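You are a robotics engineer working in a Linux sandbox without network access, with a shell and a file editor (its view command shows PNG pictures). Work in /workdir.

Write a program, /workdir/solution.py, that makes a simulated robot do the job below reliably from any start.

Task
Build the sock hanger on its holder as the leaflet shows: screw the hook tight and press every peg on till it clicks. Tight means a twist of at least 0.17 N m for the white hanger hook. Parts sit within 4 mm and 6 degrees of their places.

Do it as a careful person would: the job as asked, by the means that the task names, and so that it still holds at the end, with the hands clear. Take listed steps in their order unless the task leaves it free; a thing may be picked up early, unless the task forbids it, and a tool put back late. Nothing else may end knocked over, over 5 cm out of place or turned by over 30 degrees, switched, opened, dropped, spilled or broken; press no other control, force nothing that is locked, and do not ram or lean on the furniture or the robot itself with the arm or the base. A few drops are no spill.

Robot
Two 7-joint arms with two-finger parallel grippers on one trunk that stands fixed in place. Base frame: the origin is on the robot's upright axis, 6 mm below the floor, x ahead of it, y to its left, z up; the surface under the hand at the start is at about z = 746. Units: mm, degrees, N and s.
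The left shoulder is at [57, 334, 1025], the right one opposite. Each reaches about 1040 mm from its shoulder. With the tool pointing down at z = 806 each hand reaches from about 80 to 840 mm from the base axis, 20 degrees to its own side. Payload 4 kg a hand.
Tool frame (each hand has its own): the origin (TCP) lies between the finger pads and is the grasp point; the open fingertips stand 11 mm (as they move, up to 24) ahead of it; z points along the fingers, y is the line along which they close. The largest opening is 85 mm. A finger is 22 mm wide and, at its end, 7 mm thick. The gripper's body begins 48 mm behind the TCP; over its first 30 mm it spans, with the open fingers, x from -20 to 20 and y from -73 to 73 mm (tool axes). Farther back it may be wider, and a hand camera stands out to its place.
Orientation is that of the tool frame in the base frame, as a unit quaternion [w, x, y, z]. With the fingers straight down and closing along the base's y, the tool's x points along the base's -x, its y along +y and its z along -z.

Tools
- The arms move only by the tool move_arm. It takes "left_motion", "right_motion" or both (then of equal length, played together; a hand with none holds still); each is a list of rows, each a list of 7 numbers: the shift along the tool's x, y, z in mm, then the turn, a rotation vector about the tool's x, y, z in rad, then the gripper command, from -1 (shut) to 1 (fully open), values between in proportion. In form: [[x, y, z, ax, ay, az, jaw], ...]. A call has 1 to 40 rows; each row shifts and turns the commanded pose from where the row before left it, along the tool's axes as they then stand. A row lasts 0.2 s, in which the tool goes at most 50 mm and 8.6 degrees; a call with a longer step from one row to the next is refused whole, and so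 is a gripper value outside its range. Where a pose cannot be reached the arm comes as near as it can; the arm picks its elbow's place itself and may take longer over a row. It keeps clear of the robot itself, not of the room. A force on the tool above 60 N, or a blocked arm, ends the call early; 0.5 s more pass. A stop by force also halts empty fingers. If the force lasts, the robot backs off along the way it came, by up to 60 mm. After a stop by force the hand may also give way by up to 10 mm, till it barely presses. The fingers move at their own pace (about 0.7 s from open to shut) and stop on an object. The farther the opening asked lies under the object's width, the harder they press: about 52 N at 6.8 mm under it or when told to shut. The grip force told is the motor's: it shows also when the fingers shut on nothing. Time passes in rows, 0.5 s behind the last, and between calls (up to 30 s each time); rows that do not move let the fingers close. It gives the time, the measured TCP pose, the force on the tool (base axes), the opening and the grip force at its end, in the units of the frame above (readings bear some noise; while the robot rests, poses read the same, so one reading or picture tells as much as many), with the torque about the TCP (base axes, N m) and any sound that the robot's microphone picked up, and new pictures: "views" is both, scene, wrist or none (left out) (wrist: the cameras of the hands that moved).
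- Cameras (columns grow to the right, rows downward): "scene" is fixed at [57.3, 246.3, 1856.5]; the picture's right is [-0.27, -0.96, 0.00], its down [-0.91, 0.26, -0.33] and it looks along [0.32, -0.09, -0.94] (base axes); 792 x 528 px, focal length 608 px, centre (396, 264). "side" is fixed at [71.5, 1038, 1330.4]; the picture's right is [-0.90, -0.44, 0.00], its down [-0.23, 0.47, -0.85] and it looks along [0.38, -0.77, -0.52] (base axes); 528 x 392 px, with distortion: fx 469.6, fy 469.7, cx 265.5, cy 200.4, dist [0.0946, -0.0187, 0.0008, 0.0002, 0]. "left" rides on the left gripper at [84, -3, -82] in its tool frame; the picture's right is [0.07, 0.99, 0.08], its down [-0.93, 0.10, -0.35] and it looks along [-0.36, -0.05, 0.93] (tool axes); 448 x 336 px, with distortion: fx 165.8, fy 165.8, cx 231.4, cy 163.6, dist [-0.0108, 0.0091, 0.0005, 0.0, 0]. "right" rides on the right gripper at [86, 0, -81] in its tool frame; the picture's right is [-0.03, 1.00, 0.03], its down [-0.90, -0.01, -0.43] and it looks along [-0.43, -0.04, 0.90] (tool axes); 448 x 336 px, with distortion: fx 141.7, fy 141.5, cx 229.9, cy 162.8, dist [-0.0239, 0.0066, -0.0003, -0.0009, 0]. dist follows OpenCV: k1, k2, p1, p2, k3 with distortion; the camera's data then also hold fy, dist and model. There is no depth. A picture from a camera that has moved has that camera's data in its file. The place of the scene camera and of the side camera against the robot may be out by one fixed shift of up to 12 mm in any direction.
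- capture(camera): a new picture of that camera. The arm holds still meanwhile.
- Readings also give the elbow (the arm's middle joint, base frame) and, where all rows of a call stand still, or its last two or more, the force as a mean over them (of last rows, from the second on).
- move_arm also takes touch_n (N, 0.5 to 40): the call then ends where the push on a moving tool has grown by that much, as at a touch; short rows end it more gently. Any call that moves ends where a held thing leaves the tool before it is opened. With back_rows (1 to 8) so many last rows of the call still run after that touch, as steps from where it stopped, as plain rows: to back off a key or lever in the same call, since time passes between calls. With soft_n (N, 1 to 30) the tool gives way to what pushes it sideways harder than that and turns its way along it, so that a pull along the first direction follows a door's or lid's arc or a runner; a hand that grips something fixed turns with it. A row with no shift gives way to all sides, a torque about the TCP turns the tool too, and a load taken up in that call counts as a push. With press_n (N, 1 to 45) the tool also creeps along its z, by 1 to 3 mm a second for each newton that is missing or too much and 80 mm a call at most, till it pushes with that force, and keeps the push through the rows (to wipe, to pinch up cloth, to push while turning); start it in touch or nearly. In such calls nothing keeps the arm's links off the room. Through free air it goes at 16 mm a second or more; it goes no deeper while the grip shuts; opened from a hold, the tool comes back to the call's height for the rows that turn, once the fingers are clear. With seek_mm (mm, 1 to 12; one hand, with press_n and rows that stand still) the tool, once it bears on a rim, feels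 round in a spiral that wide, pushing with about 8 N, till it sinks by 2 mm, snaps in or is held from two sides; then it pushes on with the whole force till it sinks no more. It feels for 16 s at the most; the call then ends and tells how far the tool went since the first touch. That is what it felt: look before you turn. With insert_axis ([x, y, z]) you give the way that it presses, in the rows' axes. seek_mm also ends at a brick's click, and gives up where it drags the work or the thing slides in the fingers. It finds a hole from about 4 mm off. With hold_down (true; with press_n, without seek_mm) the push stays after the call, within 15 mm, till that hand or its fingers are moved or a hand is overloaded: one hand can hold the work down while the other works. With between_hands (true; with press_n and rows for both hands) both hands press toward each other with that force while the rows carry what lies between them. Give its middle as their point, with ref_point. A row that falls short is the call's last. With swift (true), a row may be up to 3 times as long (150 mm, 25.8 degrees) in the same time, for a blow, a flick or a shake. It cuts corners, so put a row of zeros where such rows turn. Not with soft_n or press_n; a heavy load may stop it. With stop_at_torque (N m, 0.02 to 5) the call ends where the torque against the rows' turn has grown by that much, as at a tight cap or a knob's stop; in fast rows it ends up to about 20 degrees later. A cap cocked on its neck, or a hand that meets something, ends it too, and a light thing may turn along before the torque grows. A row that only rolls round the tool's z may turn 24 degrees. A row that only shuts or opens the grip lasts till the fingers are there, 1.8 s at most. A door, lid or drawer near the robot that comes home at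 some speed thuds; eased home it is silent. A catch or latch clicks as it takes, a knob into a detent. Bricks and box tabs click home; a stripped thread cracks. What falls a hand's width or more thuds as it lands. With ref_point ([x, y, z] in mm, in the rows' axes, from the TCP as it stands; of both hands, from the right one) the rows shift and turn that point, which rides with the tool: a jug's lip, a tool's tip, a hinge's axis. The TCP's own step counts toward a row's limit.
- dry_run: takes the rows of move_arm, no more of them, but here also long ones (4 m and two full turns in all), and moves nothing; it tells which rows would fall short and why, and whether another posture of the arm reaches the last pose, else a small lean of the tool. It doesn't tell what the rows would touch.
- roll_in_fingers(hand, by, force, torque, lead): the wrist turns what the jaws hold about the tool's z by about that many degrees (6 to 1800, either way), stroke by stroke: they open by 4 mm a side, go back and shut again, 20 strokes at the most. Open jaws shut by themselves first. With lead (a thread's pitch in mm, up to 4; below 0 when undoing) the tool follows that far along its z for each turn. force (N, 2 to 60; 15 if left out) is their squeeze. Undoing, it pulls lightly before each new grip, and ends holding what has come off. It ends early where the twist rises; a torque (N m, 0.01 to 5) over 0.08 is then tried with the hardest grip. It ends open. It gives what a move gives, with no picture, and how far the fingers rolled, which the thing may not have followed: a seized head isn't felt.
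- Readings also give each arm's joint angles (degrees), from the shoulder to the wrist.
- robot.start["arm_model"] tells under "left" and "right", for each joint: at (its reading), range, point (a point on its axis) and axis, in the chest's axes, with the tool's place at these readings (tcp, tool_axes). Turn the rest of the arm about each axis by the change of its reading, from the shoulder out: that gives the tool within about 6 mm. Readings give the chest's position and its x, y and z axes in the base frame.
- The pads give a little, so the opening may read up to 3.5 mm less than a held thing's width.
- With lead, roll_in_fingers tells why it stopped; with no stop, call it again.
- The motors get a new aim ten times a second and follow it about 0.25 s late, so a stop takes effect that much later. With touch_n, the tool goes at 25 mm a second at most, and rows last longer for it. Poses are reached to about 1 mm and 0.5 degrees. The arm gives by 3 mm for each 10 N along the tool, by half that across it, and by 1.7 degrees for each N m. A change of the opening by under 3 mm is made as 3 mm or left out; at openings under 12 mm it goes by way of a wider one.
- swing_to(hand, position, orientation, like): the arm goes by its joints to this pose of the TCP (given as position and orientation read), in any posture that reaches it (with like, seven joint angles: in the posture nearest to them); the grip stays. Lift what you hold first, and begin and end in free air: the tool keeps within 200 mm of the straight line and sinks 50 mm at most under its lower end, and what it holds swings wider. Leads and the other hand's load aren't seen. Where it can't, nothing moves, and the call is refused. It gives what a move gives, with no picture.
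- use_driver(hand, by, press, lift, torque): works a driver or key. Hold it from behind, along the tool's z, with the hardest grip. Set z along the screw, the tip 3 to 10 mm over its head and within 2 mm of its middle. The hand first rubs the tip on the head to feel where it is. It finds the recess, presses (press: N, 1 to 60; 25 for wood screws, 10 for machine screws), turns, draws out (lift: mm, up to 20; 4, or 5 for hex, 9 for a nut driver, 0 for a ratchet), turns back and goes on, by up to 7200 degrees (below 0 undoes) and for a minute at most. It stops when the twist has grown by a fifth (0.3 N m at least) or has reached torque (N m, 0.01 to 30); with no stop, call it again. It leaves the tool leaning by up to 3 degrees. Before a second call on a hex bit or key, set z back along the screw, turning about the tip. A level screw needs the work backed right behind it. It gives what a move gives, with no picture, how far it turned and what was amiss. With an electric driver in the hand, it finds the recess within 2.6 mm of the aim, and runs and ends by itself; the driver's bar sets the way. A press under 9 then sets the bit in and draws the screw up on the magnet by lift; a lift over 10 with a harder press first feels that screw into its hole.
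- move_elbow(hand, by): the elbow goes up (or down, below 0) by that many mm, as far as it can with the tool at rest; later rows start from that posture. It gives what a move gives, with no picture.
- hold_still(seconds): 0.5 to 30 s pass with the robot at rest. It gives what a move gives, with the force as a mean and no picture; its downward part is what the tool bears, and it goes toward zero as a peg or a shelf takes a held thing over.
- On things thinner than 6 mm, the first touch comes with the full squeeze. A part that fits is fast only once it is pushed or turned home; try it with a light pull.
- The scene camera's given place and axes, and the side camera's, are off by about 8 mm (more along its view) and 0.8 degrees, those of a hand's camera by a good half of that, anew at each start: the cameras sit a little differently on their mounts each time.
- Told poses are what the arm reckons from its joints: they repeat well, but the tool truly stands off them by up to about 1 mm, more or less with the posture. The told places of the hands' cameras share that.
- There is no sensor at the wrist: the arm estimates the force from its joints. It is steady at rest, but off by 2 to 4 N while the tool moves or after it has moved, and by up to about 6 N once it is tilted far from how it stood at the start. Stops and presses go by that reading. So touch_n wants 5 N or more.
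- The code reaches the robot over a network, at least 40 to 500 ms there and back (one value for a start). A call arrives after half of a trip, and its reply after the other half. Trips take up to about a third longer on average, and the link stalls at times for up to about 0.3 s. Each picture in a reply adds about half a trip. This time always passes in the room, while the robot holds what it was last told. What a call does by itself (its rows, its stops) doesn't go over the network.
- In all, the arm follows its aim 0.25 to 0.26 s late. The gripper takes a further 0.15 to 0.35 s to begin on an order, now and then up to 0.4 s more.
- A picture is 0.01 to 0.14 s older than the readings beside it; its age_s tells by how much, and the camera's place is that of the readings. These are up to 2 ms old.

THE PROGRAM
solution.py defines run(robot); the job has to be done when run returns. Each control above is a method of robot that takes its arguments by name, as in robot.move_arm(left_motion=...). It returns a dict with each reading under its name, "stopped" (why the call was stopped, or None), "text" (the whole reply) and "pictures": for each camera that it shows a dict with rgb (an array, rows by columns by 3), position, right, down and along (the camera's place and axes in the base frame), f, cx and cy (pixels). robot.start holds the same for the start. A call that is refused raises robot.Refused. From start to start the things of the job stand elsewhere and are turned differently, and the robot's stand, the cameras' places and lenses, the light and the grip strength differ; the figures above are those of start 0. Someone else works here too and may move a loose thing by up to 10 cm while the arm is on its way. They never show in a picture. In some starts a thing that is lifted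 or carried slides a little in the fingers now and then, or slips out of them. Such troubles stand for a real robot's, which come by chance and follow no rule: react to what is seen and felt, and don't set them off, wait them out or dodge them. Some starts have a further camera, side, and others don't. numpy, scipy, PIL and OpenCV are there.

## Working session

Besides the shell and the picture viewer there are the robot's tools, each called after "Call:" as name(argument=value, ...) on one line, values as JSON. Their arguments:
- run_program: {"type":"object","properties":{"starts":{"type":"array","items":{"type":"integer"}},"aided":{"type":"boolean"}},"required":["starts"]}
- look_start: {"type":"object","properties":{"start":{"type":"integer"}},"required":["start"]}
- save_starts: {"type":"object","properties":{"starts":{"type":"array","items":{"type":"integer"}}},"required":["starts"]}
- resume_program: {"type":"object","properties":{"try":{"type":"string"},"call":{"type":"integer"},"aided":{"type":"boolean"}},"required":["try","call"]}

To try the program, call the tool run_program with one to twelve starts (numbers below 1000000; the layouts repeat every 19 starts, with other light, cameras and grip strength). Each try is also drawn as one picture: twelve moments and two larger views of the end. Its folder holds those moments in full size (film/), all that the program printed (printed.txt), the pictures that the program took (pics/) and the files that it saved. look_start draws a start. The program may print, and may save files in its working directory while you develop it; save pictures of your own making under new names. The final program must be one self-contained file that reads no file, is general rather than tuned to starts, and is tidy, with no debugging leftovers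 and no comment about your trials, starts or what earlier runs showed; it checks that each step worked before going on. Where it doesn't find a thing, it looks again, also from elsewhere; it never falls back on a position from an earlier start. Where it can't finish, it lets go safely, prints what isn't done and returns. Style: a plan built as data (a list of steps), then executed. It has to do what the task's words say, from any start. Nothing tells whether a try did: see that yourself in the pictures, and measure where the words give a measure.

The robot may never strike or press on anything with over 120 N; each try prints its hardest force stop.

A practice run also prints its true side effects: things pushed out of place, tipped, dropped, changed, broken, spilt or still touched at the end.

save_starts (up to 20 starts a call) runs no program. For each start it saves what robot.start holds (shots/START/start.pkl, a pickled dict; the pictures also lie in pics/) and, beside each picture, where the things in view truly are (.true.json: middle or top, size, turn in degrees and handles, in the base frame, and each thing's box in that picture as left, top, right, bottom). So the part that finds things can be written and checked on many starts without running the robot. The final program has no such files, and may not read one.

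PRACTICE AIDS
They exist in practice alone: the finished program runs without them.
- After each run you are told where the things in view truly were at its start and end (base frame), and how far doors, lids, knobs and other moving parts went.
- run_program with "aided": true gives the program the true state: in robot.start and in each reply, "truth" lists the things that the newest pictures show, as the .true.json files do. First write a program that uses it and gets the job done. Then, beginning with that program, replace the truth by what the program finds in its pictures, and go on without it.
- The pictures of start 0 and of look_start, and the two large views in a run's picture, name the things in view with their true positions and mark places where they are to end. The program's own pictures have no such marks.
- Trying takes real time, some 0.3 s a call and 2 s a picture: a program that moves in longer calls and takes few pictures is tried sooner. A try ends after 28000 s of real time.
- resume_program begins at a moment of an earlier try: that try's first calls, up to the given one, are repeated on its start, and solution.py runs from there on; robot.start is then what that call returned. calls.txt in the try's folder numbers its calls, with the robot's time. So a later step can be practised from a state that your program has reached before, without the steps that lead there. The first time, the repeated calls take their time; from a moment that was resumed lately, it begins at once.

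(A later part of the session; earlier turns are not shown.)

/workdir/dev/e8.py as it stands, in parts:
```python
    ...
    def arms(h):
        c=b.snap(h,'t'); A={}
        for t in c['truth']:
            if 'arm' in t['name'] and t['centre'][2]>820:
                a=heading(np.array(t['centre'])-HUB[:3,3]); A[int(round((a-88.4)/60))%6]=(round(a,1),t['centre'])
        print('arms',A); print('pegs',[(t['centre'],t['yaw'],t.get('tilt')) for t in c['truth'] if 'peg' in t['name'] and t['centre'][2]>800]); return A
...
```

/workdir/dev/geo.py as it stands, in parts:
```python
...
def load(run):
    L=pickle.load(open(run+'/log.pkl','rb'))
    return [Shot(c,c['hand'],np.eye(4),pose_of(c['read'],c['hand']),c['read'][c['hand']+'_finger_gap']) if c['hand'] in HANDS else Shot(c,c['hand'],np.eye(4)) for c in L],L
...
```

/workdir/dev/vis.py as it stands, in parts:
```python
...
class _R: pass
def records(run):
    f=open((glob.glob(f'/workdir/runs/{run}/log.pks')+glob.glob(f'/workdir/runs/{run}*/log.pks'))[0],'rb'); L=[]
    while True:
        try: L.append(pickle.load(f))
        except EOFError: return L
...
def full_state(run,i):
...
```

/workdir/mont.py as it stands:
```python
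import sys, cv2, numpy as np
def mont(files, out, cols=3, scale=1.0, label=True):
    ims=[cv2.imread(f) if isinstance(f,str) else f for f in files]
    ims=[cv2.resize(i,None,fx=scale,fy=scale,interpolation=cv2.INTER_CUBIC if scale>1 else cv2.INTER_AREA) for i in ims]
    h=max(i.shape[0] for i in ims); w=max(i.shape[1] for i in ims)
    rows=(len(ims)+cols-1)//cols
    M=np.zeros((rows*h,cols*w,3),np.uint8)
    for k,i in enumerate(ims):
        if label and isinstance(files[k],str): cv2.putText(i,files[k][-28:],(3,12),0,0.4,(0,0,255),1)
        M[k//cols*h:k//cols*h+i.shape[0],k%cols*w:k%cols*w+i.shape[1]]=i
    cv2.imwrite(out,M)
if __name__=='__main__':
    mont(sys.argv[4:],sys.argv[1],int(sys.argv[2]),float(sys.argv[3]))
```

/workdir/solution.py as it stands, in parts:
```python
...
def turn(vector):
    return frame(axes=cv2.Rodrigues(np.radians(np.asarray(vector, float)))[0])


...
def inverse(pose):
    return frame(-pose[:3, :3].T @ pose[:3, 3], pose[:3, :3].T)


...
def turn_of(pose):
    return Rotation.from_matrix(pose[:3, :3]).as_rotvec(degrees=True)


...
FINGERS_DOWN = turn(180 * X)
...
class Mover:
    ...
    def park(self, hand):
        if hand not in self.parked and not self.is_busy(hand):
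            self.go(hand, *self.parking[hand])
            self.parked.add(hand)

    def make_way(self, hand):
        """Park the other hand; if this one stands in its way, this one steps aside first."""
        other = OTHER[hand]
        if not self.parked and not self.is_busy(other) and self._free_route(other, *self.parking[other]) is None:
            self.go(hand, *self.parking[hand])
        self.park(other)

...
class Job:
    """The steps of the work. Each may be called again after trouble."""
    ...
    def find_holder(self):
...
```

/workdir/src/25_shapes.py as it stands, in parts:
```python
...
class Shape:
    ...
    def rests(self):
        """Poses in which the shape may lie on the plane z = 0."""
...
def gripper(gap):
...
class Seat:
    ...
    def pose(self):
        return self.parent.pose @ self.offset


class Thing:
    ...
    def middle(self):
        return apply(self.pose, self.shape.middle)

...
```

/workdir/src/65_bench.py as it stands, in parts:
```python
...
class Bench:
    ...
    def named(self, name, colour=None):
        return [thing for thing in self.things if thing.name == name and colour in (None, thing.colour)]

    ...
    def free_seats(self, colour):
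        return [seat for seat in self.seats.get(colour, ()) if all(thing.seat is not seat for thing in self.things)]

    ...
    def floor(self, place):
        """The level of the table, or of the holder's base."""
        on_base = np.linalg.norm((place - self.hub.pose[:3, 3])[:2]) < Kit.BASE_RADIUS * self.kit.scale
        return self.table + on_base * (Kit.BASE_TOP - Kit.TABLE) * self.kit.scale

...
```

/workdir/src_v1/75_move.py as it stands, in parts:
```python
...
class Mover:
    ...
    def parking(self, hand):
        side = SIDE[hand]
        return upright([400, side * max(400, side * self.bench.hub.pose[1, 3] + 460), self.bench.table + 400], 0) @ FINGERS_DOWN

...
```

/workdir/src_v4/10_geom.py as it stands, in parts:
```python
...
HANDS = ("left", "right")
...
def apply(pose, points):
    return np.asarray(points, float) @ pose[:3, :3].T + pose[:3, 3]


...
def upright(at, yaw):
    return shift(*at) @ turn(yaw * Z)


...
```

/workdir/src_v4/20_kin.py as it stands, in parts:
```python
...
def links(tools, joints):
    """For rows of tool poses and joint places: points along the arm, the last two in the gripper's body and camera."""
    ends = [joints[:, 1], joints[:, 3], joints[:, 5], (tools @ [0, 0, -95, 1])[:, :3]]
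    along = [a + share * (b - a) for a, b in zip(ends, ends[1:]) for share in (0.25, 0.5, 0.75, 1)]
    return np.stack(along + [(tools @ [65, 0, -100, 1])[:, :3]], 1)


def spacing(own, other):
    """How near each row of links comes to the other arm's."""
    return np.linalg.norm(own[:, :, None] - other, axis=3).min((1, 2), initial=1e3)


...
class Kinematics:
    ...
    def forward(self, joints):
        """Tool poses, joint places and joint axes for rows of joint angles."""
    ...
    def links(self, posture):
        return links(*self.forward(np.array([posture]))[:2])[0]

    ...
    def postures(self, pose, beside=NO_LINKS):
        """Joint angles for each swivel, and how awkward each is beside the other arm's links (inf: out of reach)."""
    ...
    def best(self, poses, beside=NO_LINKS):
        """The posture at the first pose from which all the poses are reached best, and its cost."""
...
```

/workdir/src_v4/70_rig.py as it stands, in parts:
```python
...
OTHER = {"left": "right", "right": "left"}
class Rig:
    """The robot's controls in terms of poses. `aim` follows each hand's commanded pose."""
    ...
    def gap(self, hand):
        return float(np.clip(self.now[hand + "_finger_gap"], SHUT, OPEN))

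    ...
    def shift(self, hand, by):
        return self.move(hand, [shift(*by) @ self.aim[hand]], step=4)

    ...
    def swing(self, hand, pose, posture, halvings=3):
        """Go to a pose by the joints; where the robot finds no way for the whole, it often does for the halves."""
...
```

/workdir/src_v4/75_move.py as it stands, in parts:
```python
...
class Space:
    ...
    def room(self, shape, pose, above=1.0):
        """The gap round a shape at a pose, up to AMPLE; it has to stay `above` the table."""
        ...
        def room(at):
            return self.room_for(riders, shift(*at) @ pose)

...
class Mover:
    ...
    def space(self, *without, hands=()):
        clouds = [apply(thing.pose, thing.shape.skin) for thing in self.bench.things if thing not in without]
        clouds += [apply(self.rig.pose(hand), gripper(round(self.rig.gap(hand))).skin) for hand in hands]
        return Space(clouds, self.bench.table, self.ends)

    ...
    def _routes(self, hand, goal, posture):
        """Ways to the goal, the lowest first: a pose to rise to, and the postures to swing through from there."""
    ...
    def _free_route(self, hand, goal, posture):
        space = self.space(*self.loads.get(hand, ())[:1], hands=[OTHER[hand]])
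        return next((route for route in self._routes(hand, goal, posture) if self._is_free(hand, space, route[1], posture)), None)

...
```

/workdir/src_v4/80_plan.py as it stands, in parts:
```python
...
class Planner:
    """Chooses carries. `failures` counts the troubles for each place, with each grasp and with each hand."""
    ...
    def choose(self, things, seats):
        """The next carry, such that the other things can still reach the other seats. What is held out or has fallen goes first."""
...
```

View /workdir/runs/040_start159/film.png

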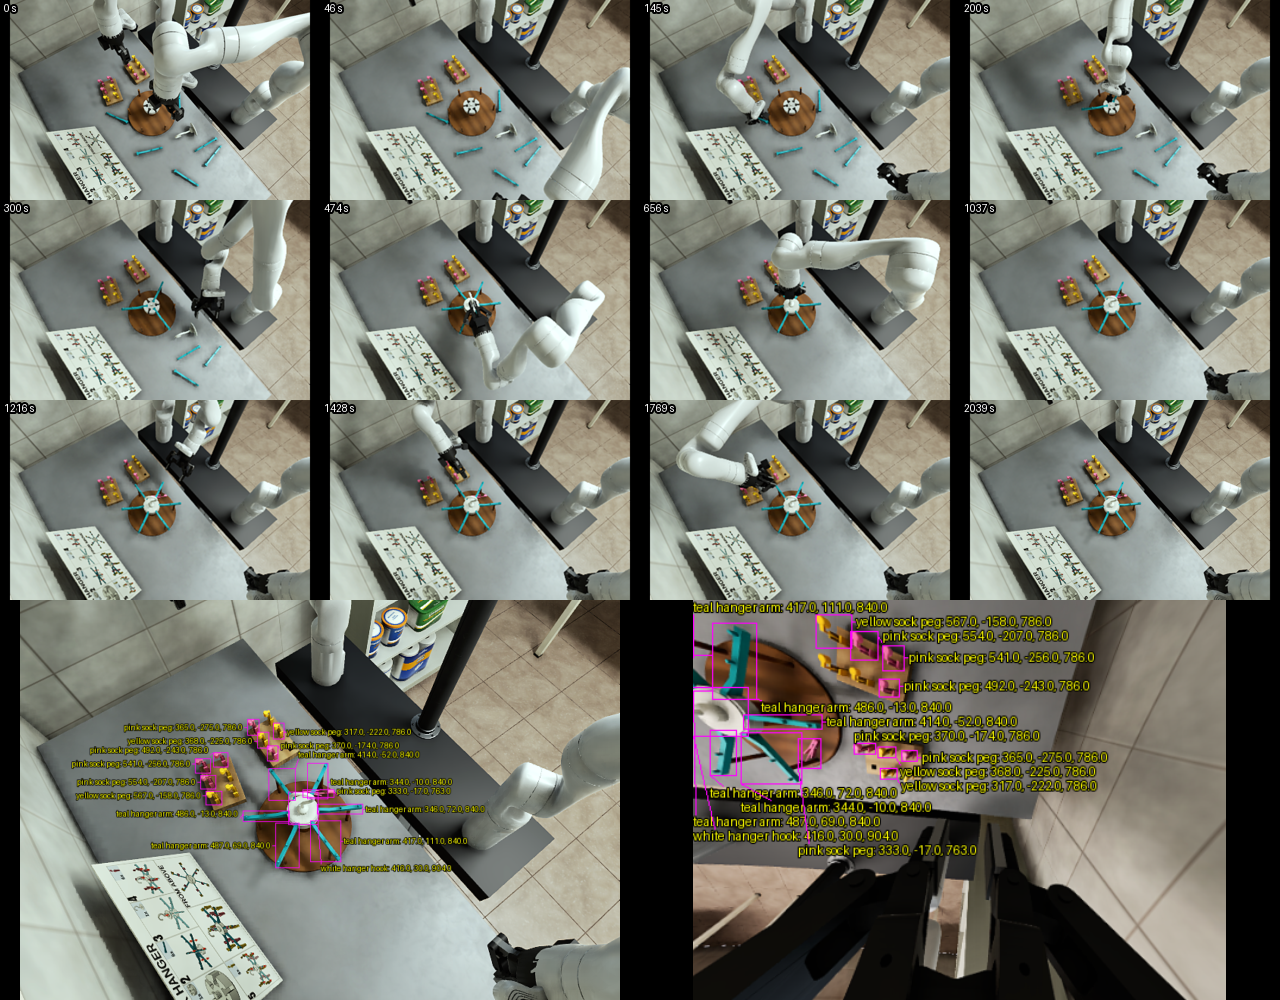

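```bash
cd /workdir && cat tmp/k9.py | head -30; cat dev/rec.py | head -70; ls -d runs/03[5-8]_start{102,121,140} runs/03[5-8]_start{104,123,142} 2>/dev/null; tail -n 130 runs/040_start159/calls.txt | awk '{printf "%s:%s:%s ", $1,$2,substr($4,1,4)}'
```

```text
__name__='x'; s=open('tmp/j4.py').read(); exec(s)
def tell2(P,t,seats,n=0):
    t0=time.time(); c=P.choose([t],seats)
    if c.hand: return tell(P,t,seats)
    if P.shove(t): return 'shove'
    c=P.make_room(t); c.thing.pose=c.seat.pose; return f'clear to {c.thing.middle.round()} {time.time()-t0:.0f}s; '+tell2(P,t,seats)
rig,S,b,m=full_state('038_start135',-1); t=b.named('peg')[-1]; P=Planner(m); print(tell2(P,t,b.free_seats('yellow')),flush=True)
rig,S,b,m=full_state('038_start143',71); b.search_round(np.array([499.7,-158.6,762.4]),S[71:75]); t=b.things[-1]; P=Planner(m); print(tell2(P,t,b.free_seats('pink')))


import pickle, sys, time, traceback
_out=sys.stdout
sys.stdout=open('out.txt','w',buffering=1)
LOG=[]; TRUTH=[]
def r1(v): return np.round(v,1).tolist()
def six(a,b): d=inverse(a)@b; return r1(np.r_[d[:3,3],turn_of(d)])
_note=Rig._note; NC=[0]
def note_(self,r): NC[0]+=1; _note(self,r)
Rig._note=note_
def capture_(self,camera):
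    NC[0]+=1; r=self.robot.capture(camera=camera); TRUTH[:]=r.get('truth') or []
    return self.shot(camera,r['pictures'][camera])
Rig.capture=capture_
def terr(th):
    c=[t for t in TRUTH if th.name in t['name']]
    if not c: return ''
    t=min(c,key=lambda t:np.linalg.norm(t['centre']-th.middle)); return f"true{r1(th.pose[:3,:3].T@(t['centre']-th.middle))} {wrap(t['yaw']-heading(th.pose[:3,0])):.0f} t{t.get('tilt','')}"
_shot=Rig.shot
def shot_(self,camera,picture):
    J=getattr(self,'job',None)
    c=dict(picture); c.update(hand=camera,tag=sys._getframe(2).f_code.co_name,fix=self.fix[camera],truth=list(TRUTH),read={k:v for k,v in self.now.items() if k not in('pictures','text')})
    if J and J.fitter: c.update(things=[(t.name,t.colour,t.pose,t.seat is not None) for t in J.bench.things],scale=J.bench.kit.scale,loads={h:(J.bench.things.index(l[0]),l[1]) for h,l in J.mover.loads.items() if l[0] in J.bench.things})
    with open('log.pks','ab') as f: pickle.dump(c,f)
    print(f'  pic {len(LOG)} {c["tag"]}'); LOG.append(0)
    return _shot(self,camera,picture)
Rig.shot=shot_
_swing=Rig.swing
def swing_(self,hand,pose,q,*a):
    q0=self.joints(hand); t0=self.now['clock']; r=_swing(self,hand,pose,q,*a); L=self.now
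    print(f'  {t0:.0f}-{L["clock"]:.0f} swing{a or ""} {hand[0]} {np.round(pose[:3,3]).astype(int)} by {np.abs(q-q0).max():.0f} dq {np.abs(q-self.joints(hand)).max():.0f} err {apart(self.pose(hand),pose)[0]:.1f} gap {self.gap(hand)}',np.round(q).astype(int).tolist(),r or '',*[l for l in L['text'].split('\n') if l.startswith('heard')]); return r
Rig.swing=swing_
_move=Rig.move
def move_(self,hand,poses,*a,**k):
    r=_move(self,hand,poses,*a,**k); L=self.now
    print(f'  {L["clock"]:.0f} move {hand[0]} {np.round(poses[-1][:3,3]).astype(int)} err {r1(self.pose(hand)[:3,3]-poses[-1][:3,3])} {apart(self.pose(hand),poses[-1])[1]:.1f} F{L[hand+"_ft_force"]} Tz {L[hand+"_ft_torque"][2]} gap {self.gap(hand)}',*[f'{x}={y}' for x,y in k.items() if x not in('step','rest','angle','insert_axis')],(r or '')[:44],*[l for l in L['text'].split('\n') if l.startswith('heard')]); return r
Rig.move=move_
_adjust=adjust; ADJ=[]
def adjust(*a,**k):
    v,q=_adjust(*a,**k); ADJ.append((v,q)); return v,q
def watch(cls,name,tell):
    f=getattr(cls,name)
    def g(self,*a,**k):
        ADJ.clear(); r=None
        try:
            r=f(self,*a,**k); return r
        finally:
            try: print(' >',name,tell(self,r,*a),*[f'{r1(v)} q{q:.2f}' for v,q in ADJ[:3] if name not in('take_stock','choose','search_round')])
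            except Exception as e: print(' >',name,'?',repr(e))
    setattr(cls,name,g)
watch(Fitter,'confirm',lambda s,r,t,h:terr(t))
watch(Fitter,'sight_load',lambda s,r,h,*a:(setattr(s.mover.loads[h][0],'pose',r.tool@s.mover.loads[h][1]),terr(s.mover.loads[h][0]))[1])
watch(Fitter,'sight',lambda s,r,t,shots:f'skew {s.bench.skew(t):.1f} {terr(t)}' if t.name=='arm' else '')
watch(Fitter,'lower',lambda s,r,c,seat:f'{r} {six(seat,s.load_pose(c.hand))}')
watch(Fitter,'check',lambda s,r,t,shots:f'{terr(t)}')
watch(Fitter,'press',lambda s,r,h,most,*a:f'{most} {s.rig.clicked()} {r1(r)}')
def tell(r): return 'SHOVE' if not r.hand else f'{r.hand} at {r1(r.thing.middle)} to {r1(r.seat.pose[:3,3])} {r.seat.parent.name} tilt {angle_between((r.seat.pose@r.grasp.pose)[:3,2],-Z):.0f} w {r.grasp.width:.0f}'
watch(Planner,'choose',lambda s,r,*a:tell(r))
watch(Planner,'hold',lambda s,r,*a:tell(r))
watch(Fitter,'twist',lambda s,r,*a:f'{r[0]:.0f} {r[1]:.2f}')
watch(Bench,'search_round',lambda s,r,*a:f'{r1(a[0])} {s.missing()} {s.things[-1].name} {terr(s.things[-1])} {s.things[-1].seat is not None}')
watch(Bench,'take_stock',lambda s,r,*a:s.missing())
_init=Job.__init__
def init_(self,robot): _init(self,robot); self.rig.job=self; globals()['JOB']=self
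Job.__init__=init_
def _step(s):
    def do(job,*a): print('STEP',s.what,job.attempt,f'cpu {time.process_time():.0f} call {NC[0]}')
    def do2(job,*a):
        do(job,*a)
runs/035_start102
runs/035_start104
runs/037_start121
runs/037_start123
runs/038_start140
runs/038_start142
408:1364.6:move 409:1380.3:swin 410:1380.7:capt 411:1395.9:swin 412:1396.3:capt 413:1397.8:move 414:1405.0:swin 415:1412.1:swin 416:1412.4:capt 417:1428.1:swin 418:1429.4:move 419:1429.7:capt 420:1439.7:move 421:1441.4:move 422:1444.7:swin 423:1447.3:swin 424:1449.6:swin 425:1452.5:swin 426:1455.9:swin 427:1457.3:swin 428:1472.7:swin 429:1473.8:swin 430:1480.8:swin 431:1487.8:swin 432:1489.4:swin 433:1504.3:swin 434:1505.4:swin 435:1521.0:swin 436:1529.2:swin 437:1535.0:swin 438:1538.6:swin 439:1542.5:move 440:1545.0:move 441:1546.3:move 442:1549.9:swin 443:1550.3:capt 444:1553.8:swin 445:1554.2:capt 446:1561.4:swin 447:1568.3:swin 448:1568.7:capt 449:1573.2:swin 450:1573.6:capt 451:1582.6:move 452:1584.8:move 453:1592.6:swin 454:1597.5:swin 455:1600.7:swin 456:1607.6:swin 457:1615.4:swin 458:1617.4:swin 459:1621.7:swin 460:1622.8:swin 461:1629.7:swin 462:1636.6:swin 463:1637.7:swin 464:1641.0:swin 465:1642.1:swin 466:1645.7:swin 467:1652.8:swin 468:1658.6:swin 469:1662.1:swin 470:1664.6:swin 471:1668.1:move 472:1670.0:move 473:1672.4:swin 474:1688.2:swin 475:1688.5:capt 476:1705.4:swin 477:1705.8:capt 478:1714.2:swin 479:1722.4:swin 480:1722.8:capt 481:1727.3:swin 482:1727.7:capt 483:1737.4:move 484:1739.3:move 485:1747.7:swin 486:1752.6:swin 487:1755.8:swin 488:1769.3:swin 489:1771.1:swin 490:1775.4:swin 491:1776.5:swin 492:1784.7:swin 493:1792.8:swin 494:1793.9:swin 495:1810.5:swin 496:1811.5:swin 497:1826.8:swin 498:1828.1:swin 499:1836.3:swin 500:1842.1:swin 501:1845.7:swin 502:1848.2:swin 503:1851.7:move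 504:1853.6:move 505:1854.9:move 506:1870.5:swin 507:1870.9:capt 508:1886.1:swin 509:1886.5:capt 510:1888.0:move 511:1895.1:swin 512:1902.1:swin 513:1902.5:capt 514:1918.1:swin 515:1919.4:move 516:1919.8:capt 517:1929.3:move 518:1931.0:move 519:1934.3:swin 520:1936.9:swin 521:1939.0:swin 522:1941.9:swin 523:1945.2:swin 524:1946.5:swin 525:1961.9:swin 526:1963.0:swin 527:1970.0:swin 528:1977.0:swin 529:1978.7:swin 530:1993.6:swin 531:1994.7:swin 532:2010.3:swin 533:2018.5:swin 534:2024.3:swin 535:2027.9:swin 536:2031.8:move 537:2039.1:swin 
```

```bash
cd /workdir && cat > tmp/n1.py <<'E'
exec(open('dev/vis.py').read())
def why(m,hand,space,postures,last):
    rig, arm, other = m.rig, m.rig.arms[hand], OTHER[hand]
    path = np.vstack([np.linspace(a, b, int(np.abs((b - a) * [3, 3, 3, 3, 2, 2, 1]).max() / 8) + 2) for a, b in zip(postures, postures[1:])])
    poses, joints, _ = arm.forward(path)
    own, beside = links(poses, joints), rig.arms[other].links(tuple(rig.joints(other)))
    g=gripper(round(rig.gap(hand)))
    return f'n{len(postures)} z{poses[0,2,3]:.0f},{poses[-1,2,3]:.0f} arm {spacing(own, beside).min():.0f} pillar {spacing(own[:, 4:], arm.pillars).min():.0f} (end {spacing(own[-1:, 4:], arm.pillars).min():.0f}) side {joints[1:, 3:, 1].min()-min(space.ends[0] + 45, joints[0, 3:, 1].min()):.0f} ends {[round(space.room(g,p)) for p in poses[[0,-1]]]} mid {min(space.room(g,p,12) for p in poses[1:-1]):.0f}'
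def parked(rig,m):
    for h in HANDS:
        p,q=m.parking[h]; x,y,z,w=Rotation.from_matrix(p[:3,:3]).as_quat()
        rig.now[h+'_position']=p[:3,3].tolist(); rig.now[h+'_orientation']=[w,x,y,z]; rig.now[h+'_joint angles']=q.tolist(); rig.now[h+'_finger_gap']=28; rig.aim[h]=p; m.parked.add(h)
def first_peg_state(run):
    L=records(run); i=next(i for i,c in enumerate(L) if 'things' in c and c['tag']=='hover' and all(t[3] for t in c['things'] if t[0] in('arm','hook')) and sum(t[0]=='hook' for t in c['things']))
    return full_state(run,i)
if __name__=='__main__':
    rig,S,b,m=first_peg_state('035_start102'); parked(rig,m); print(b.hub.pose[:3,3],b.table)
    t=b.named('peg','pink')[0]
    for rest in t.shape.rests[:3]:
        t.pose=upright([*(b.hub.pose[:2,3]+[333-416,-47]),b.floor(b.hub.pose[:3,3])],-127)@shift(*-apply(rest,t.shape.middle)[:2])@rest
        t.pose=upright(t.middle,-127-t.heading)@shift(*-t.middle)@t.pose if 0 else t.pose
        P=Planner(m); t0=time.time(); c=P.choose([t],b.free_seats('pink')); print('plan',c.hand,t.middle.round(),round(t.heading),f'{time.time()-t0:.0f}s')
        if c.hand and c.grasp.ways:
            wi,wo=c.grasp.ways; q,cost=m.best(c.hand,[wi[0],wi[-1],wo[-1]]); print(wi[0][:3,3],wi[0][:3,2],q,cost, m._free_route(c.hand,wi[0],q) is not None)
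            if m._free_route(c.hand,wi[0],q) is None:
                for r in list(m._routes(c.hand,wi[0],q))[::3]: print('  ',why(m,c.hand,m.space(hands=[OTHER[c.hand]]),r[1],q))
E
OMP_NUM_THREADS=1 python tmp/n1.py
```

```text
[415.31  29.12 851.26] 739.9377821292614
plan left [332. -18. 758.] -127 37s
[294.89 -84.85 838.92] [ 0.12  0.39 -0.91] [69.55 48.4   0.   77.05 14.87 74.51 30.93] 0.7517455599797395 True
plan left [332. -18. 756.] -37 31s
[276.26  20.99 832.6 ] [ 0.27 -0.21 -0.94] [  43.26   24.45  -23.39  134.76   77.97   18.59 -100.59] 0.8745310463173084 True
plan left [332. -18. 758.] 53 35s
[274.43 -78.34 840.1 ] [ 0.35  0.47 -0.81] [  65.84   53.39  -25.06   79.22   42.22   85.4  -156.61] 1.530013906659823 False
   n2 z1140,840 arm 155 pillar 175 (end 175) side 302 ends [25, 14] mid -19
   n2 z1140,910 arm 153 pillar 215 (end 215) side 302 ends [25, 25] mid -5
   n2 z1175,910 arm 153 pillar 215 (end 215) side 302 ends [25, 25] mid -4
   n2 z1140,1015 arm 149 pillar 277 (end 277) side 302 ends [25, 25] mid 25
   n2 z1175,1015 arm 149 pillar 277 (end 277) side 302 ends [25, 25] mid 25
   n2 z1140,1120 arm 146 pillar 338 (end 338) side 302 ends [25, 25] mid 25
   n3 z1140,840 arm 155 pillar 175 (end 175) side 302 ends [25, 14] mid -15
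   n3 z1140,910 arm 153 pillar 215 (end 215) side 302 ends [25, 25] mid -5
   n3 z1175,910 arm 153 pillar 215 (end 215) side 302 ends [25, 25] mid -5
   n3 z1140,1015 arm 149 pillar 277 (end 277) side 302 ends [25, 25] mid 25
   n3 z1175,1015 arm 149 pillar 277 (end 277) side 302 ends [25, 25] mid 25
   n3 z1140,1120 arm 146 pillar 338 (end 338) side 302 ends [25, 25] mid 25
```

```bash
cd /workdir && grep -c "no free way" runs/03[5-8]*/out.txt | grep -v ":0"; cat > tmp/n2.py <<'E'
import sys,json,glob,numpy as np
run,a,b=sys.argv[1],int(sys.argv[2]),int(sys.argv[3]); t0=0; out=''
for l in open(f'runs/{run}/calls.txt'):
    n,t,_,w=l.split()[:4]; n=int(n); t=float(t)
    if a<=n<=b:
        if w=='capture':
            f=glob.glob(f'runs/{run}/pics/{n:03d}_*.json')
            if f: j=json.load(open(f[0])); out+=f"\n{n} {f[0].split('_')[-1][0]} {np.round(j['position']).astype(int).tolist()} "
            else: out+=f'\n{n} ? '
        else: out+=f'{w[0]}{t-t0:.0f} '
    t0=t
print(out)
E
python tmp/n2.py 040_start159 270 442; ls runs/040_start159/pics | tail -6; tail -n 3 runs/040_start159/calls.txt
```

```text
runs/035_start104/out.txt:1
runs/036_start109/out.txt:7
runs/037_start120/out.txt:1
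runs/037_start123/out.txt:2
runs/038_start135/out.txt:7
runs/038_start136/out.txt:1
runs/038_start142/out.txt:3
m1 m2 m2 m2 m1 m2 m2 m2 m2 m1 m2 m2 m1 m2 s4 
285 ? s7 
287 ? m3 s9 m2 
291 ? m3 m2 m3 m2 m2 m2 m1 s3 
300 ? s8 
302 ? m7 s3 
305 ? m3 m2 m5 m1 s5 m2 m1 m3 m2 m2 s5 s10 
318 ? s4 
320 ? s8 s8 
323 ? s16 
325 ? m9 s3 s2 s3 s3 s1 s16 s1 s8 s8 s1 s4 s1 s9 s6 s4 s3 m3 m2 s3 
346 ? s4 
348 ? s7 s7 
351 ? s5 
353 ? m9 m2 s8 s5 s3 s2 s8 s8 s2 s4 s1 s7 s7 s1 s3 s1 s2 s8 s6 s4 s2 m4 m2 s2 s16 
379 ? s17 
381 ? s8 s8 
384 ? s5 
386 ? m10 m2 s8 s5 s3 s14 s2 s4 s1 s8 s8 s1 s16 s1 s16 s2 s8 s6 s4 s2 m3 m2 s16 
410 ? s15 
412 ? m2 s7 s7 
416 ? s16 m1 
419 ? m10 m2 s3 s3 s2 s3 s3 s1 s15 s1 s7 s7 s2 s15 s1 s16 s8 s6 s4 m4 m2 m1 s4 
624_right.json
624_right.png
628_right.json
628_right.png
631_right.json
631_right.png
535 2027.9 s swing_to
536 2031.8 s move_arm
537 2039.1 s swing_to
```

```bash
cd /workdir && for r in 035_start104 038_start142 038_start136; do echo == $r; n=$(grep -n "no free way" runs/$r/out.txt | head -1 | cut -d: -f1); sed -n "$((n-14)),$((n+1))p" runs/$r/out.txt | cut -c1-170; done; python - <<'E'
import glob,json,numpy as np
for f in sorted(glob.glob('/workdir/runs/040_start159/pics/*.json'))[-32:-8]:
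    j=json.load(open(f)); print(f.split('/')[-1],np.round(j['position']).astype(int),np.round(j['along'],2))
E
```

```text
== 035_start104
  1271 move r [285  28 867] err [0.4, 0.9, 1.6] 0.3 F[-0.8, 1.4, 28.2] Tz -0.11 gap 20.4 
  1272 move r [284  28 866] err [0.1, 0.0, 1.3] 0.2 F[0.1, 1.2, 31.8] Tz -0.04 gap 20.4  heard: snap
 > press 48.0 True [2.5, 4.8, 15.9]
  1274 move r [287  33 883] err [-1.9, -4.8, -14.1] 0.9 F[1.1, 1.2, 4.5] Tz -0.07 gap 20.4 
  1276 move l [492  -1 888] err [-0.8, 0.3, -5.6] 0.3 F[1.1, -0.4, 2.5] Tz 0.11 gap 0.0 
  1278 move l [491  -1 927] err [-0.6, 0.2, 0.0] 0.2 F[0.4, 1.3, -2.2] Tz -0.15 gap 0.0 
  1279 move r [285  28 868] err [-0.3, 0.2, -1.2] 0.0 F[0.4, 1.3, 1.6] Tz -0.02 gap 31.2 
  1282 move r [285  28 913] err [-0.2, -0.5, -0.3] 0.1 F[0.6, 1.2, -1.2] Tz -0.05 gap 31.2 
  pic 78 place
 > sight skew -0.8 true[-0.4, -0.1, -0.9] -0 t1 [-0.2, -0.1, -0.7] q0.97
 > check true[-46.2, -0.3, -0.2] -1 t1 [-0.2, -0.1, -0.7] q0.97
STEP press on outer peg 2 0 cpu 86 call 519
 > choose left at [257.5, -311.8, 783.7] to [406.6, 94.4, 858.8] arm tilt 0 w 20
  1286 move l [491  -1 927] err [-0.4, 0.2, -0.1] 0.1 F[0.4, 1.3, -2.2] Tz -0.15 gap 30.8 
Could not press on outer peg 2 yet: no free way for the right hand
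  1288 move l [491   0 972] err [0.3, 0.6, -0.3] 0.1 F[2.0, 1.2, -1.4] Tz -0.1 gap 30.8 
== 038_start142
  924 move l [463 -83 889] err [-0.2, 0.3, 0.4] 0.2 F[0.9, 0.7, 1.3] Tz -0.04 gap 8.3 
  pic 72 sight_load
 > sight_load true[-0.5, -0.4, 0.0] 0 t0 [0.4, -0.1, 0.0, -0.0, 0.4, -0.0] q0.98
 > sight  [1.1, 0.0, 0.0] q0.99
  929 move l [464 -83 854] err [0.5, 0.2, 4.4] 0.2 F[1.6, 0.8, 2.7] Tz -0.03 gap 8.3 touch_n=6 stopped in row 19 (left hand): the force on 
 > lower True [0.4, 0.5, -0.8, 0.1, -0.2, -0.0]
  930 move l [465 -82 858] err [-0.1, 0.0, 0.0] 0.0 F[1.6, 0.6, 2.3] Tz -0.02 gap 19.1 
  932 move l [465 -82 903] err [-0.4, -0.5, 0.3] 0.0 F[1.4, 1.6, 1.5] Tz -0.07 gap 19.1 
  pic 73 place
 > check true[0.6, 0.2, -0.3] 0 t0 [-0.3, -0.6, 0.1, 0.1, 0.2, 0.0] q0.99
STEP fit arm 6 0 cpu 163 call 268
 > choose right at [249.3, 351.6, 746.4] to [406.1, -31.2, 830.3] hub tilt 0 w 8
  934 move r [ 400 -510 1147] err [0.1, 0.0, -0.3] 0.1 F[1.1, 0.0, -2.4] Tz 0.18 gap 19.1 
  934-943 swing l [ 400  410 1146] by 147 dq 4 err 0.4 gap 19.1 [-13, 5, 0, 83, 0, 92, 13] 
Could not fit arm 6 yet: no free way for the right hand
STEP fit arm 6 1 cpu 164 call 270
== 038_start136
  1894-1900 swing r [ 400 -400 1146] by 95 dq 2 err 0.5 gap 85.0 [-12, 4, 0, 83, 0, 92, -26] 
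  1900-1907 swing r [ 259 -162 1150] by 145 dq 7 err 1.0 gap 85.0 [131, -18, 16, 126, 53, 100, -121] 
  pic 111 look
  1907-1910 swing r [ 300  -61 1150] by 39 dq 1 err 0.4 gap 85.0 [98, 21, 23, 86, 39, 103, -120] 
  pic 112 look
 > choose right at [398.7, -162.2, 1078.4] to [403.5, 114.1, 827.1] hub tilt 0 w 8
  1914 move r [ 300  -61 1150] err [-0.3, -0.1, 0.2] 0.1 F[-0.4, 3.0, 1.8] Tz -0.38 gap 18.5 
  1914-1915 swing r [ 300  -61 1150] by 0 dq 0 err 0.4 gap 18.5 [97, 22, 22, 86, 39, 103, -121] 
  1915-1918 swing r [ 259 -162 1150] by 40 dq 8 err 0.1 gap 18.5 [124, -18, 11, 126, 52, 98, -119] 
  1918-1918 swing r [ 259 -162 1150] by 8 dq 8 err 0.2 gap 18.5 [124, -18, 11, 126, 52, 98, -119] 
  1918-1925 swing r [ 400 -400 1146] by 130 dq 6 err 0.3 gap 18.5 [-14, 4, -2, 83, 0, 92, -26] 
  1925-1930 swing r [ 343 -246 1198] by 96 dq 1 err 0.5 gap 18.5 [-45, -16, -18, 100, -38, 92, 70] 
  1930-1931 swing r [ 343 -246 1198] by 1 dq 1 err 0.5 gap 18.5 [-45, -16, -18, 100, -38, 92, 70] 
  1931-1935 swing r [ 400 -400 1146] by 57 dq 0 err 0.3 gap 18.5 [-9, 4, 3, 84, 0, 92, 12] 
Could not fit arm 2 yet: no free way for the right hand
  1938 move r [ 400 -400 1191] err [0.0, -0.6, 0.1] 0.1 F[0.4, 0.0, 0.7] Tz -0.03 gap 18.5 touch_n=15 
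335_left.json [ 389   23 1011] [-0.09 -0.06 -0.99]
344_left.json [ 477   50 1113] [-0.47 -0.17 -0.87]
347_left.json [ 404  -35 1114] [ 0.08  0.49 -0.87]
350_left.json [ 321 -255  962] [ 0.03  0.5  -0.86]
364_right.json [ 236   31 1048] [ 0.24 -0.02 -0.97]
366_right.json [ 242  -47 1050] [ 0.21  0.07 -0.98]
369_right.json [ 356 -100 1049] [-0.02  0.22 -0.98]
371_right.json [ 331 -116 1043] [ 0.2   0.48 -0.86]
402_right.json [255   6 987] [ 0.26  0.09 -0.96]
404_right.json [238  -6 981] [ 0.21 -0.06 -0.98]
407_right.json [340 -75 994] [-0.04  0.04 -1.  ]
409_right.json [ 436  -78 1026] [-0.16  0.14 -0.98]
449_right.json [204 -40 962] [ 0.42  0.26 -0.87]
452_right.json [238 -32 981] [ 0.22 -0.01 -0.98]
455_right.json [ 332 -135 1026] [ 0.04  0.21 -0.98]
457_right.json [ 447  -50 1027] [-0.19  0.09 -0.98]
491_right.json [212 -16 968] [ 0.36  0.12 -0.92]
493_right.json [276 -19 994] [ 0.07 -0.1  -0.99]
497_right.json [ 362 -132 1027] [-0.01  0.22 -0.98]
501_right.json [ 301 -158  954] [ 0.34  0.58 -0.74]
534_right.json [255   6 987] [ 0.26  0.1  -0.96]
536_right.json [237  -6 981] [ 0.21 -0.06 -0.98]
539_right.json [340 -75 994] [-0.04  0.04 -1.  ]
541_right.json [ 436  -77 1026] [-0.16  0.14 -0.98]
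```

```bash
cd /workdir && cat > tmp/p1.py <<'E'

def run(robot):
    import pickle,os
    job=Job(robot); job.find_holder(); rig,m=job.rig,job.mover
    m.make_way('left'); m.park('left')
    rng=np.random.default_rng(int(os.getcwd().split('start')[-1])); out=[]
    while len(out)<330:
        hand=HANDS[len(out)%2]
        at=rng.uniform([200,-400,m.bench.table+20],[450,400,m.bench.table+260])
        pose=upright(at,rng.uniform(0,360))@turn(rng.uniform(-72,30)*Y)@FINGERS_DOWN
        q,cost=m.best(hand,[pose])
        if not cost<6: continue
        wrist=apply(pose,-rig.arms[hand].hand*Z)
        if wrist[0]>260 and rng.uniform()<.9: continue
        d=inverse(rig.pose(hand))@pose
        try: r=robot.dry_run(**{hand+'_motion':[[*d[:3,3].tolist(),*np.radians(turn_of(d)).tolist(),1]]})['text']
        except robot.Refused as e: r='REFUSED '+str(e)
        out.append((hand,pose,q,cost,r))
    pickle.dump((dict((k,v) for k,v in rig.now.items() if k!='pictures'),out),open('probe.pkl','wb'))
E
cat src/*.py tmp/p1.py > solution.py
```

```text
(no output)
```

Call:
run_program(starts=[159,7], aided=true)

```text
start 159: the program ran to its end; ended at 142 s after 332 calls; force stops 0; side effects: none; picture: runs/041_start159/film.png
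truly, at the start (base frame, mm): teal hanger arm middle [312.0, 390.0, 750.0], turned -171.0 degrees; teal hanger arm middle [257.0, 66.0, 750.0], turned -128.0 degrees; teal hanger arm middle [306.0, 330.0, 750.0], turned -8.0 degrees; teal hanger arm middle [579.0, -57.0, 750.0], turned -62.0 degrees; teal hanger arm middle [544.0, 183.0, 750.0], turned 156.0 degrees; teal hanger arm middle [483.0, 387.0, 750.0], turned 111.0 degrees; white hanger hook middle [358.0, 223.0, 771.0], turned -14.0 degrees; pink sock peg middle [365.0, -275.0, 786.0], turned -94.0 degrees; pink sock peg middle [492.0, -243.0, 786.0], turned -105.0 degrees; pink sock peg middle [370.0, -174.0, 786.0], turned -94.0 degrees; pink sock peg middle [554.0, -207.0, 786.0], turned -105.0 degrees; pink sock peg middle [541.0, -256.0, 786.0], turned -102.0 degrees; pink sock peg middle [319.0, -172.0, 786.0], turned -94.0 degrees; yellow sock peg middle [367.0, -225.0, 786.0], turned -93.0 degrees; yellow sock peg middle [567.0, -158.0, 786.0], turned -103.0 degrees; yellow sock peg middle [317.0, -222.0, 786.0], turned -93.0 degrees
truly, at the end (base frame, mm): teal hanger arm middle [312.0, 390.0, 750.0], turned -171.0 degrees; teal hanger arm middle [257.0, 66.0, 750.0], turned -128.0 degrees; teal hanger arm middle [306.0, 330.0, 750.0], turned -8.0 degrees; teal hanger arm middle [579.0, -57.0, 750.0], turned -62.0 degrees; teal hanger arm middle [544.0, 183.0, 750.0], turned 156.0 degrees; teal hanger arm middle [483.0, 387.0, 750.0], turned 111.0 degrees; white hanger hook middle [358.0, 223.0, 771.0], turned -14.0 degrees; pink sock peg middle [365.0, -275.0, 786.0], turned -94.0 degrees; pink sock peg middle [492.0, -243.0, 786.0], turned -105.0 degrees; pink sock peg middle [370.0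, -174.0, 786.0], turned -94.0 degrees; pink sock peg middle [554.0, -207.0, 786.0], turned -105.0 degrees; pink sock peg middle [541.0, -256.0, 786.0], turned -102.0 degrees; pink sock peg middle [319.0, -172.0, 786.0], turned -94.0 degrees; yellow sock peg middle [367.0, -225.0, 786.0], turned -93.0 degrees; yellow sock peg middle [567.0, -158.0, 786.0], turned -103.0 degrees; yellow sock peg middle [317.0, -222.0, 786.0], turned -93.0 degrees

start 7: the program ran to its end; ended at 144 s after 332 calls; force stops 0; side effects: none; picture: runs/041_start7/film.png
truly, at the start (base frame, mm): teal hanger arm middle [312.0, 390.0, 750.0], turned -171.0 degrees; teal hanger arm middle [257.0, 66.0, 750.0], turned -128.0 degrees; teal hanger arm middle [306.0, 330.0, 750.0], turned -8.0 degrees; teal hanger arm middle [579.0, -57.0, 750.0], turned -62.0 degrees; teal hanger arm middle [544.0, 183.0, 750.0], turned 156.0 degrees; teal hanger arm middle [483.0, 387.0, 750.0], turned 111.0 degrees; white hanger hook middle [359.0, 223.0, 771.0], turned -14.0 degrees; pink sock peg middle [365.0, -275.0, 786.0], turned -94.0 degrees; pink sock peg middle [492.0, -243.0, 786.0], turned -105.0 degrees; pink sock peg middle [370.0, -174.0, 786.0], turned -94.0 degrees; pink sock peg middle [554.0, -207.0, 786.0], turned -105.0 degrees; pink sock peg middle [541.0, -256.0, 786.0], turned -102.0 degrees; pink sock peg middle [319.0, -172.0, 786.0], turned -94.0 degrees; yellow sock peg middle [367.0, -225.0, 786.0], turned -93.0 degrees; yellow sock peg middle [567.0, -158.0, 786.0], turned -103.0 degrees; yellow sock peg middle [317.0, -222.0, 786.0], turned -93.0 degrees
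truly, at the end (base frame, mm): teal hanger arm middle [312.0, 390.0, 750.0], turned -171.0 degrees; teal hanger arm middle [257.0, 66.0, 750.0], turned -128.0 degrees; teal hanger arm middle [306.0, 330.0, 750.0], turned -8.0 degrees; teal hanger arm middle [579.0, -57.0, 750.0], turned -62.0 degrees; teal hanger arm middle [544.0, 183.0, 750.0], turned 156.0 degrees; teal hanger arm middle [483.0, 387.0, 750.0], turned 111.0 degrees; white hanger hook middle [359.0, 223.0, 771.0], turned -14.0 degrees; pink sock peg middle [365.0, -275.0, 786.0], turned -94.0 degrees; pink sock peg middle [492.0, -243.0, 786.0], turned -105.0 degrees; pink sock peg middle [370.0, -174.0, 786.0], turned -94.0 degrees; pink sock peg middle [554.0, -207.0, 786.0], turned -105.0 degrees; pink sock peg middle [541.0, -256.0, 786.0], turned -102.0 degrees; pink sock peg middle [319.0, -172.0, 786.0], turned -94.0 degrees; yellow sock peg middle [367.0, -225.0, 786.0], turned -93.0 degrees; yellow sock peg middle [567.0, -158.0, 786.0], turned -103.0 degrees; yellow sock peg middle [317.0, -222.0, 786.0], turned -93.0 degrees
```

```bash
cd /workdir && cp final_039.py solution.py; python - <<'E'
import pickle,re,collections
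L=[]
for r in ('159','7'): L+=pickle.load(open(f'/workdir/runs/041_start{r}/probe.pkl','rb'))[1]
C=collections.Counter(re.sub(r'-?\d+\.?\d*','#',x[4]).replace('left','H').replace('right','H')[:420] for x in L)
for k,v in C.most_common(14): print(v,k)
E
```

```text
623 every row is in reach
25 H hand would fall short: row # (row #: the arm would meet the robot's body; short by # mm and # degrees; another posture of the arm reaches the last pose)
6 H hand would fall short: row # (row #: joint # at its end (# is at the shoulder); short by # mm and # degrees; another posture of the arm reaches the last pose)
3 H hand would fall short: row # (row #: the arm would meet the robot's body; short by # mm and # degrees; no clear posture reaches the last pose from here; it does with the tool turned by [#, #, #] degrees about the base axes)
2 H hand would fall short: row # (row #: joint #, # at its end (# is at the shoulder); short by # mm and # degrees; another posture of the arm reaches the last pose)
1 H hand would fall short: row # (row #: joint # at its end (# is at the shoulder); short by # mm and # degrees; no clear posture reaches the last pose from here; it does with the tool turned by [#, #, #] degrees about the base axes)
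```

```bash
cd /workdir && cat > tmp/n3.py <<'E'
exec(open('dev/vis.py').read())
rows=[]
for r in ('159','7'):
    now,L=pickle.load(open(f'/workdir/runs/041_start{r}/probe.pkl','rb')); R=_R(); R.start=now; rig=Rig(R)
    for h,pose,q,cost,t in L:
        own=rig.arms[h].links(tuple(q)); rad=np.hypot(own[4:,0],own[4:,1]); k=rad.argmin()
        kind='NONE' if 'no clear' in t else 'body' if 'body' in t else 'joint' if 'joint' in t else 'ok'
        rows.append((rad.min(),kind,h[0],k+4,own[4+k].round(),round(spacing(own[None,4:],rig.arms[h].pillars)[0]),pose[:3,3].round(),pose[:3,2],q.round()))
rows.sort(key=lambda r:r[0])
for i,r in enumerate(rows):
    if i<14 or r[1] in('NONE','body'): print(i,round(r[0]),*r[1:])
E
OMP_NUM_THREADS=1 python tmp/n3.py; for r in runs/03[5-8]*/out.txt; do grep -c "swing(0,)" $r; done | tr '\n' ' '
```

```text
0 3 NONE l 6 [  0.   3. 975.] 317 [285. -14. 778.] [ 0.92 -0.11 -0.39] [100.  65.   0. 127.  91.  67. 167.]
1 8 body l 5 [   2.   -8. 1156.] 286 [301. -45. 873.] [ 0.91  0.   -0.42] [ 106.   48.   14.  121.   75.   57. -164.]
2 9 joint l 4 [   8.   -4. 1186.] 318 [313. -67. 823.] [ 0.86 -0.27 -0.42] [102.  55.  12. 131. 108.  57. 171.]
3 10 NONE l 6 [  -9.   -5. 1160.] 241 [ 251. -150.  982.] [ 0.87 -0.36 -0.35] [ 102.   35.    0.  119.   90.   67. -152.]
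4 12 ok r 6 [  12.   -1. 1094.] 311 [204.  34. 768.] [ 0.59  0.07 -0.81] [ 107.   44.   14.  127.   71.   28. -159.]
5 12 NONE l 7 [   4.   12. 1104.] 311 [217. -56. 891.] [ 0.69 -0.22 -0.69] [ 100.   29.   -0.  129.   76.   48. -149.]
6 13 body l 4 [ -13.   -1. 1240.] 216 [ 233. -152.  888.] [ 0.88 -0.19 -0.44] [ 103.   47.   -0.  109.   78.   66. -154.]
7 17 ok r 4 [   8.   15. 1165.] 299 [ 342. -158.  801.] [ 0.72 -0.47 -0.51] [ 105.   60.   35.  130.   50.   32. -162.]
8 21 NONE r 8 [  19.   10. 1034.] 270 [232. 117. 942.] [ 0.83  0.42 -0.36] [  93.   39.  -16.  129.   97.   77. -164.]
9 29 ok r 4 [  24.  -16. 1231.] 298 [ 268. -103.  796.] [ 0.67 -0.34 -0.66] [ 100.   47.   14.  129.   53.   43. -167.]
10 31 ok r 7 [  31.    6. 1077.] 312 [262. -68. 886.] [ 0.75 -0.24 -0.62] [  95.   34.    0.  127.   56.   61. -160.]
11 32 ok l 4 [  13.  -29. 1224.] 163 [ 266. -227.  902.] [ 0.89 -0.28 -0.37] [  98.   50.    0.  101.   87.   66. -149.]
12 37 ok l 6 [  34.  -15. 1233.] 277 [201. -57. 920.] [ 0.56  0.04 -0.83] [  94.   26.    0.  111.   41.   57. -126.]
13 37 ok r 7 [ 32.  18. 908.] 297 [305.  90. 781.] [ 0.88  0.23 -0.41] [  60.   78.  -47.  121.  116.  112. -170.]
24 66 body l 5 [  62.  -25. 1225.] 235 [330. -26. 979.] [ 0.88  0.29 -0.38] [  90.   39.    0.  106.   62.   82. -146.]
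26 74 body l 4 [  57.  -48. 1197.] 180 [294.  14. 889.] [ 0.79  0.53 -0.31] [  91.   55.    0.   99.   51.   88. -159.]
51 105 body r 5 [ 104.  -15. 1213.] 273 [235. 115. 794.] [ 0.41  0.23 -0.88] [ 82.  38.   0. 120.  77.  23.  54.]
93 131 body r 4 [ 129.  -19. 1346.] 164 [221. 206. 974.] [ 0.16  0.01 -0.99] [ 78.  35.   0.  71.  10.  71. 102.]
98 135 body r 4 [ 131.  -34. 1353.] 197 [203. 212. 974.] [ 0.09  0.08 -0.99] [ 77.  33.   0.  75.   4.  66. 143.]
125 143 body r 7 [133. -53. 991.] 279 [ 374. -198.  862.] [ 0.78 -0.47 -0.42] [ 56.  53. -25. 136.  78.  83. 170.]
143 150 body r 4 [ 150.  -13. 1288.] 247 [331. 151. 847.] [ 0.46  0.01 -0.89] [75. 41. -0. 95. 40. 44. 77.]
144 150 body l 4 [ 144.   43. 1292.] 267 [226. -83. 788.] [ 0.17 -0.01 -0.99] [ 74.  38.   0. 110.  19.  31.  93.]
151 153 body l 12 [149. -31. 861.] 302 [215. -74. 771.] [ 0.12 -0.07 -0.99] [ 72.  38.   0. 116.  14.  21. 127.]
155 154 body r 4 [ 149.  -39. 1287.] 271 [235.  91. 783.] [ 0.18  0.03 -0.98] [ 74.  39.   0. 109.  20.  29.  98.]
185 165 body r 5 [ 162.  -28. 1337.] 272 [243. 134. 962.] [ 0.13  0.09 -0.99] [ 72.  25.   0.  91.   7.  57. 139.]
204 169 body r 12 [169. -11. 933.] 338 [237.  11. 837.] [ 0.06  0.02 -1.  ] [ 65.  26.   0. 118.   5.  33. 129.]
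210 171 body l 4 [ 166.   40. 1330.] 248 [ 329. -247.  932.] [ 0.33 -0.31 -0.89] [ 71.  35.   0.  86.  20.  37. 139.]
213 171 body l 4 [ 168.   31. 1292.] 277 [ 349. -162.  840.] [ 0.43 -0.15 -0.89] [71. 39. -0. 99. 44. 31. 92.]
264 183 body r 4 [ 183.   -6. 1254.] 272 [359. 161. 784.] [ 0.43  0.12 -0.89] [70. 46. -0. 99. 50. 28. 82.]
269 184 body l 4 [ 170.  -73. 1229.] 166 [ 305. -304.  829.] [ 0.28 -0.08 -0.96] [ 75.  55.   0.  61.  17.  56. 112.]
271 185 body r 4 [ 150.  108. 1217.] 130 [247. 318. 892.] [-0.02 -0.01 -1.  ] [ 82.  61.  33.  37. -30.  87. 132.]
290 188 body r 12 [181.  51. 986.] 300 [228.  83. 881.] [-0.07 -0.05 -1.  ] [ 66.  32.  -0.  97.  -3.  56. 150.]
316 195 body r 5 [ 180.  -74. 1251.] 369 [356.  11. 841.] [ 0.48  0.05 -0.88] [ 65.  30.   0. 122.  64.  27.  63.]
325 197 body l 5 [ 185.  -67. 1246.] 156 [ 242. -293.  899.] [ 0.31 -0.29 -0.91] [ 59.  48. -41.  80.  59.  55. 104.]
343 202 body l 4 [ 194.  -57. 1217.] 224 [ 376. -293.  799.] [ 0.41 -0.18 -0.89] [ 71.  55.   0.  71.  31.  39. 110.]
471 256 body l 4 [ 246.  -72. 1180.] 151 [ 287. -326.  816.] [ 0.23 -0.1  -0.97] [ 60.  66. -44.  54.  57.  70. 101.]
490 270 body l 4 [ 261.  -69. 1190.] 138 [ 263. -319.  883.] [ 0.15 -0.06 -0.99] [ 58.  68. -66.  47.  66.  87. 102.]
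0 0 0 0 1 0 2 3 0 0 0 0 0 0 0 0 0 0 2 0 0 0 1 0 11 4 0 0 0 2 0 0 0 1 5 4 4 0 2 13 5 1 2 3 2 3 1 0 
```

```bash
cd /workdir && cat > tmp/n4.py <<'E'
import sys,glob,json,cv2,numpy as np
run,a,b=sys.argv[1],int(sys.argv[2]),int(sys.argv[3]); F=[f for f in sorted(glob.glob(f'runs/{run}/pics/*.json')) if a<=int(f.split('/')[-1][:3])<=b]
ims=[]
for f in F:
    j=json.load(open(f)); n=f.split('/')[-1][:5]; print(n,np.round(j['position']).astype(int).tolist(),end='; ')
    m=cv2.imread(f[:-4]+'png'); m=cv2.resize(m,(400,300)); cv2.putText(m,n,(3,14),0,0.5,(0,0,255),2); ims.append(m)
ims=ims[:20]
while len(ims)%4: ims.append(ims[0]*0)
cv2.imwrite('tmp/a.png',np.vstack([np.hstack(ims[i:i+4]) for i in range(0,len(ims),4)]))
E
python tmp/n4.py 040_start166 330 480
```

```text
391_r [624, 49, 1131]; 393_r [679, -50, 1131]; 397_r [627, -56, 1026]; 405_r [624, 50, 1131]; 408_r [679, -49, 1131]; 411_r [812, -416, 993]; 417_r [748, -7, 1078]; 420_r [748, -7, 993]; 432_r [750, -8, 1025]; 435_r [833, -308, 993]; 442_r [567, -130, 1080]; 448_r [505, 27, 1059]; 451_r [440, -72, 1058]; 454_r [527, -163, 1058]; 456_r [542, -148, 1064]; 
```

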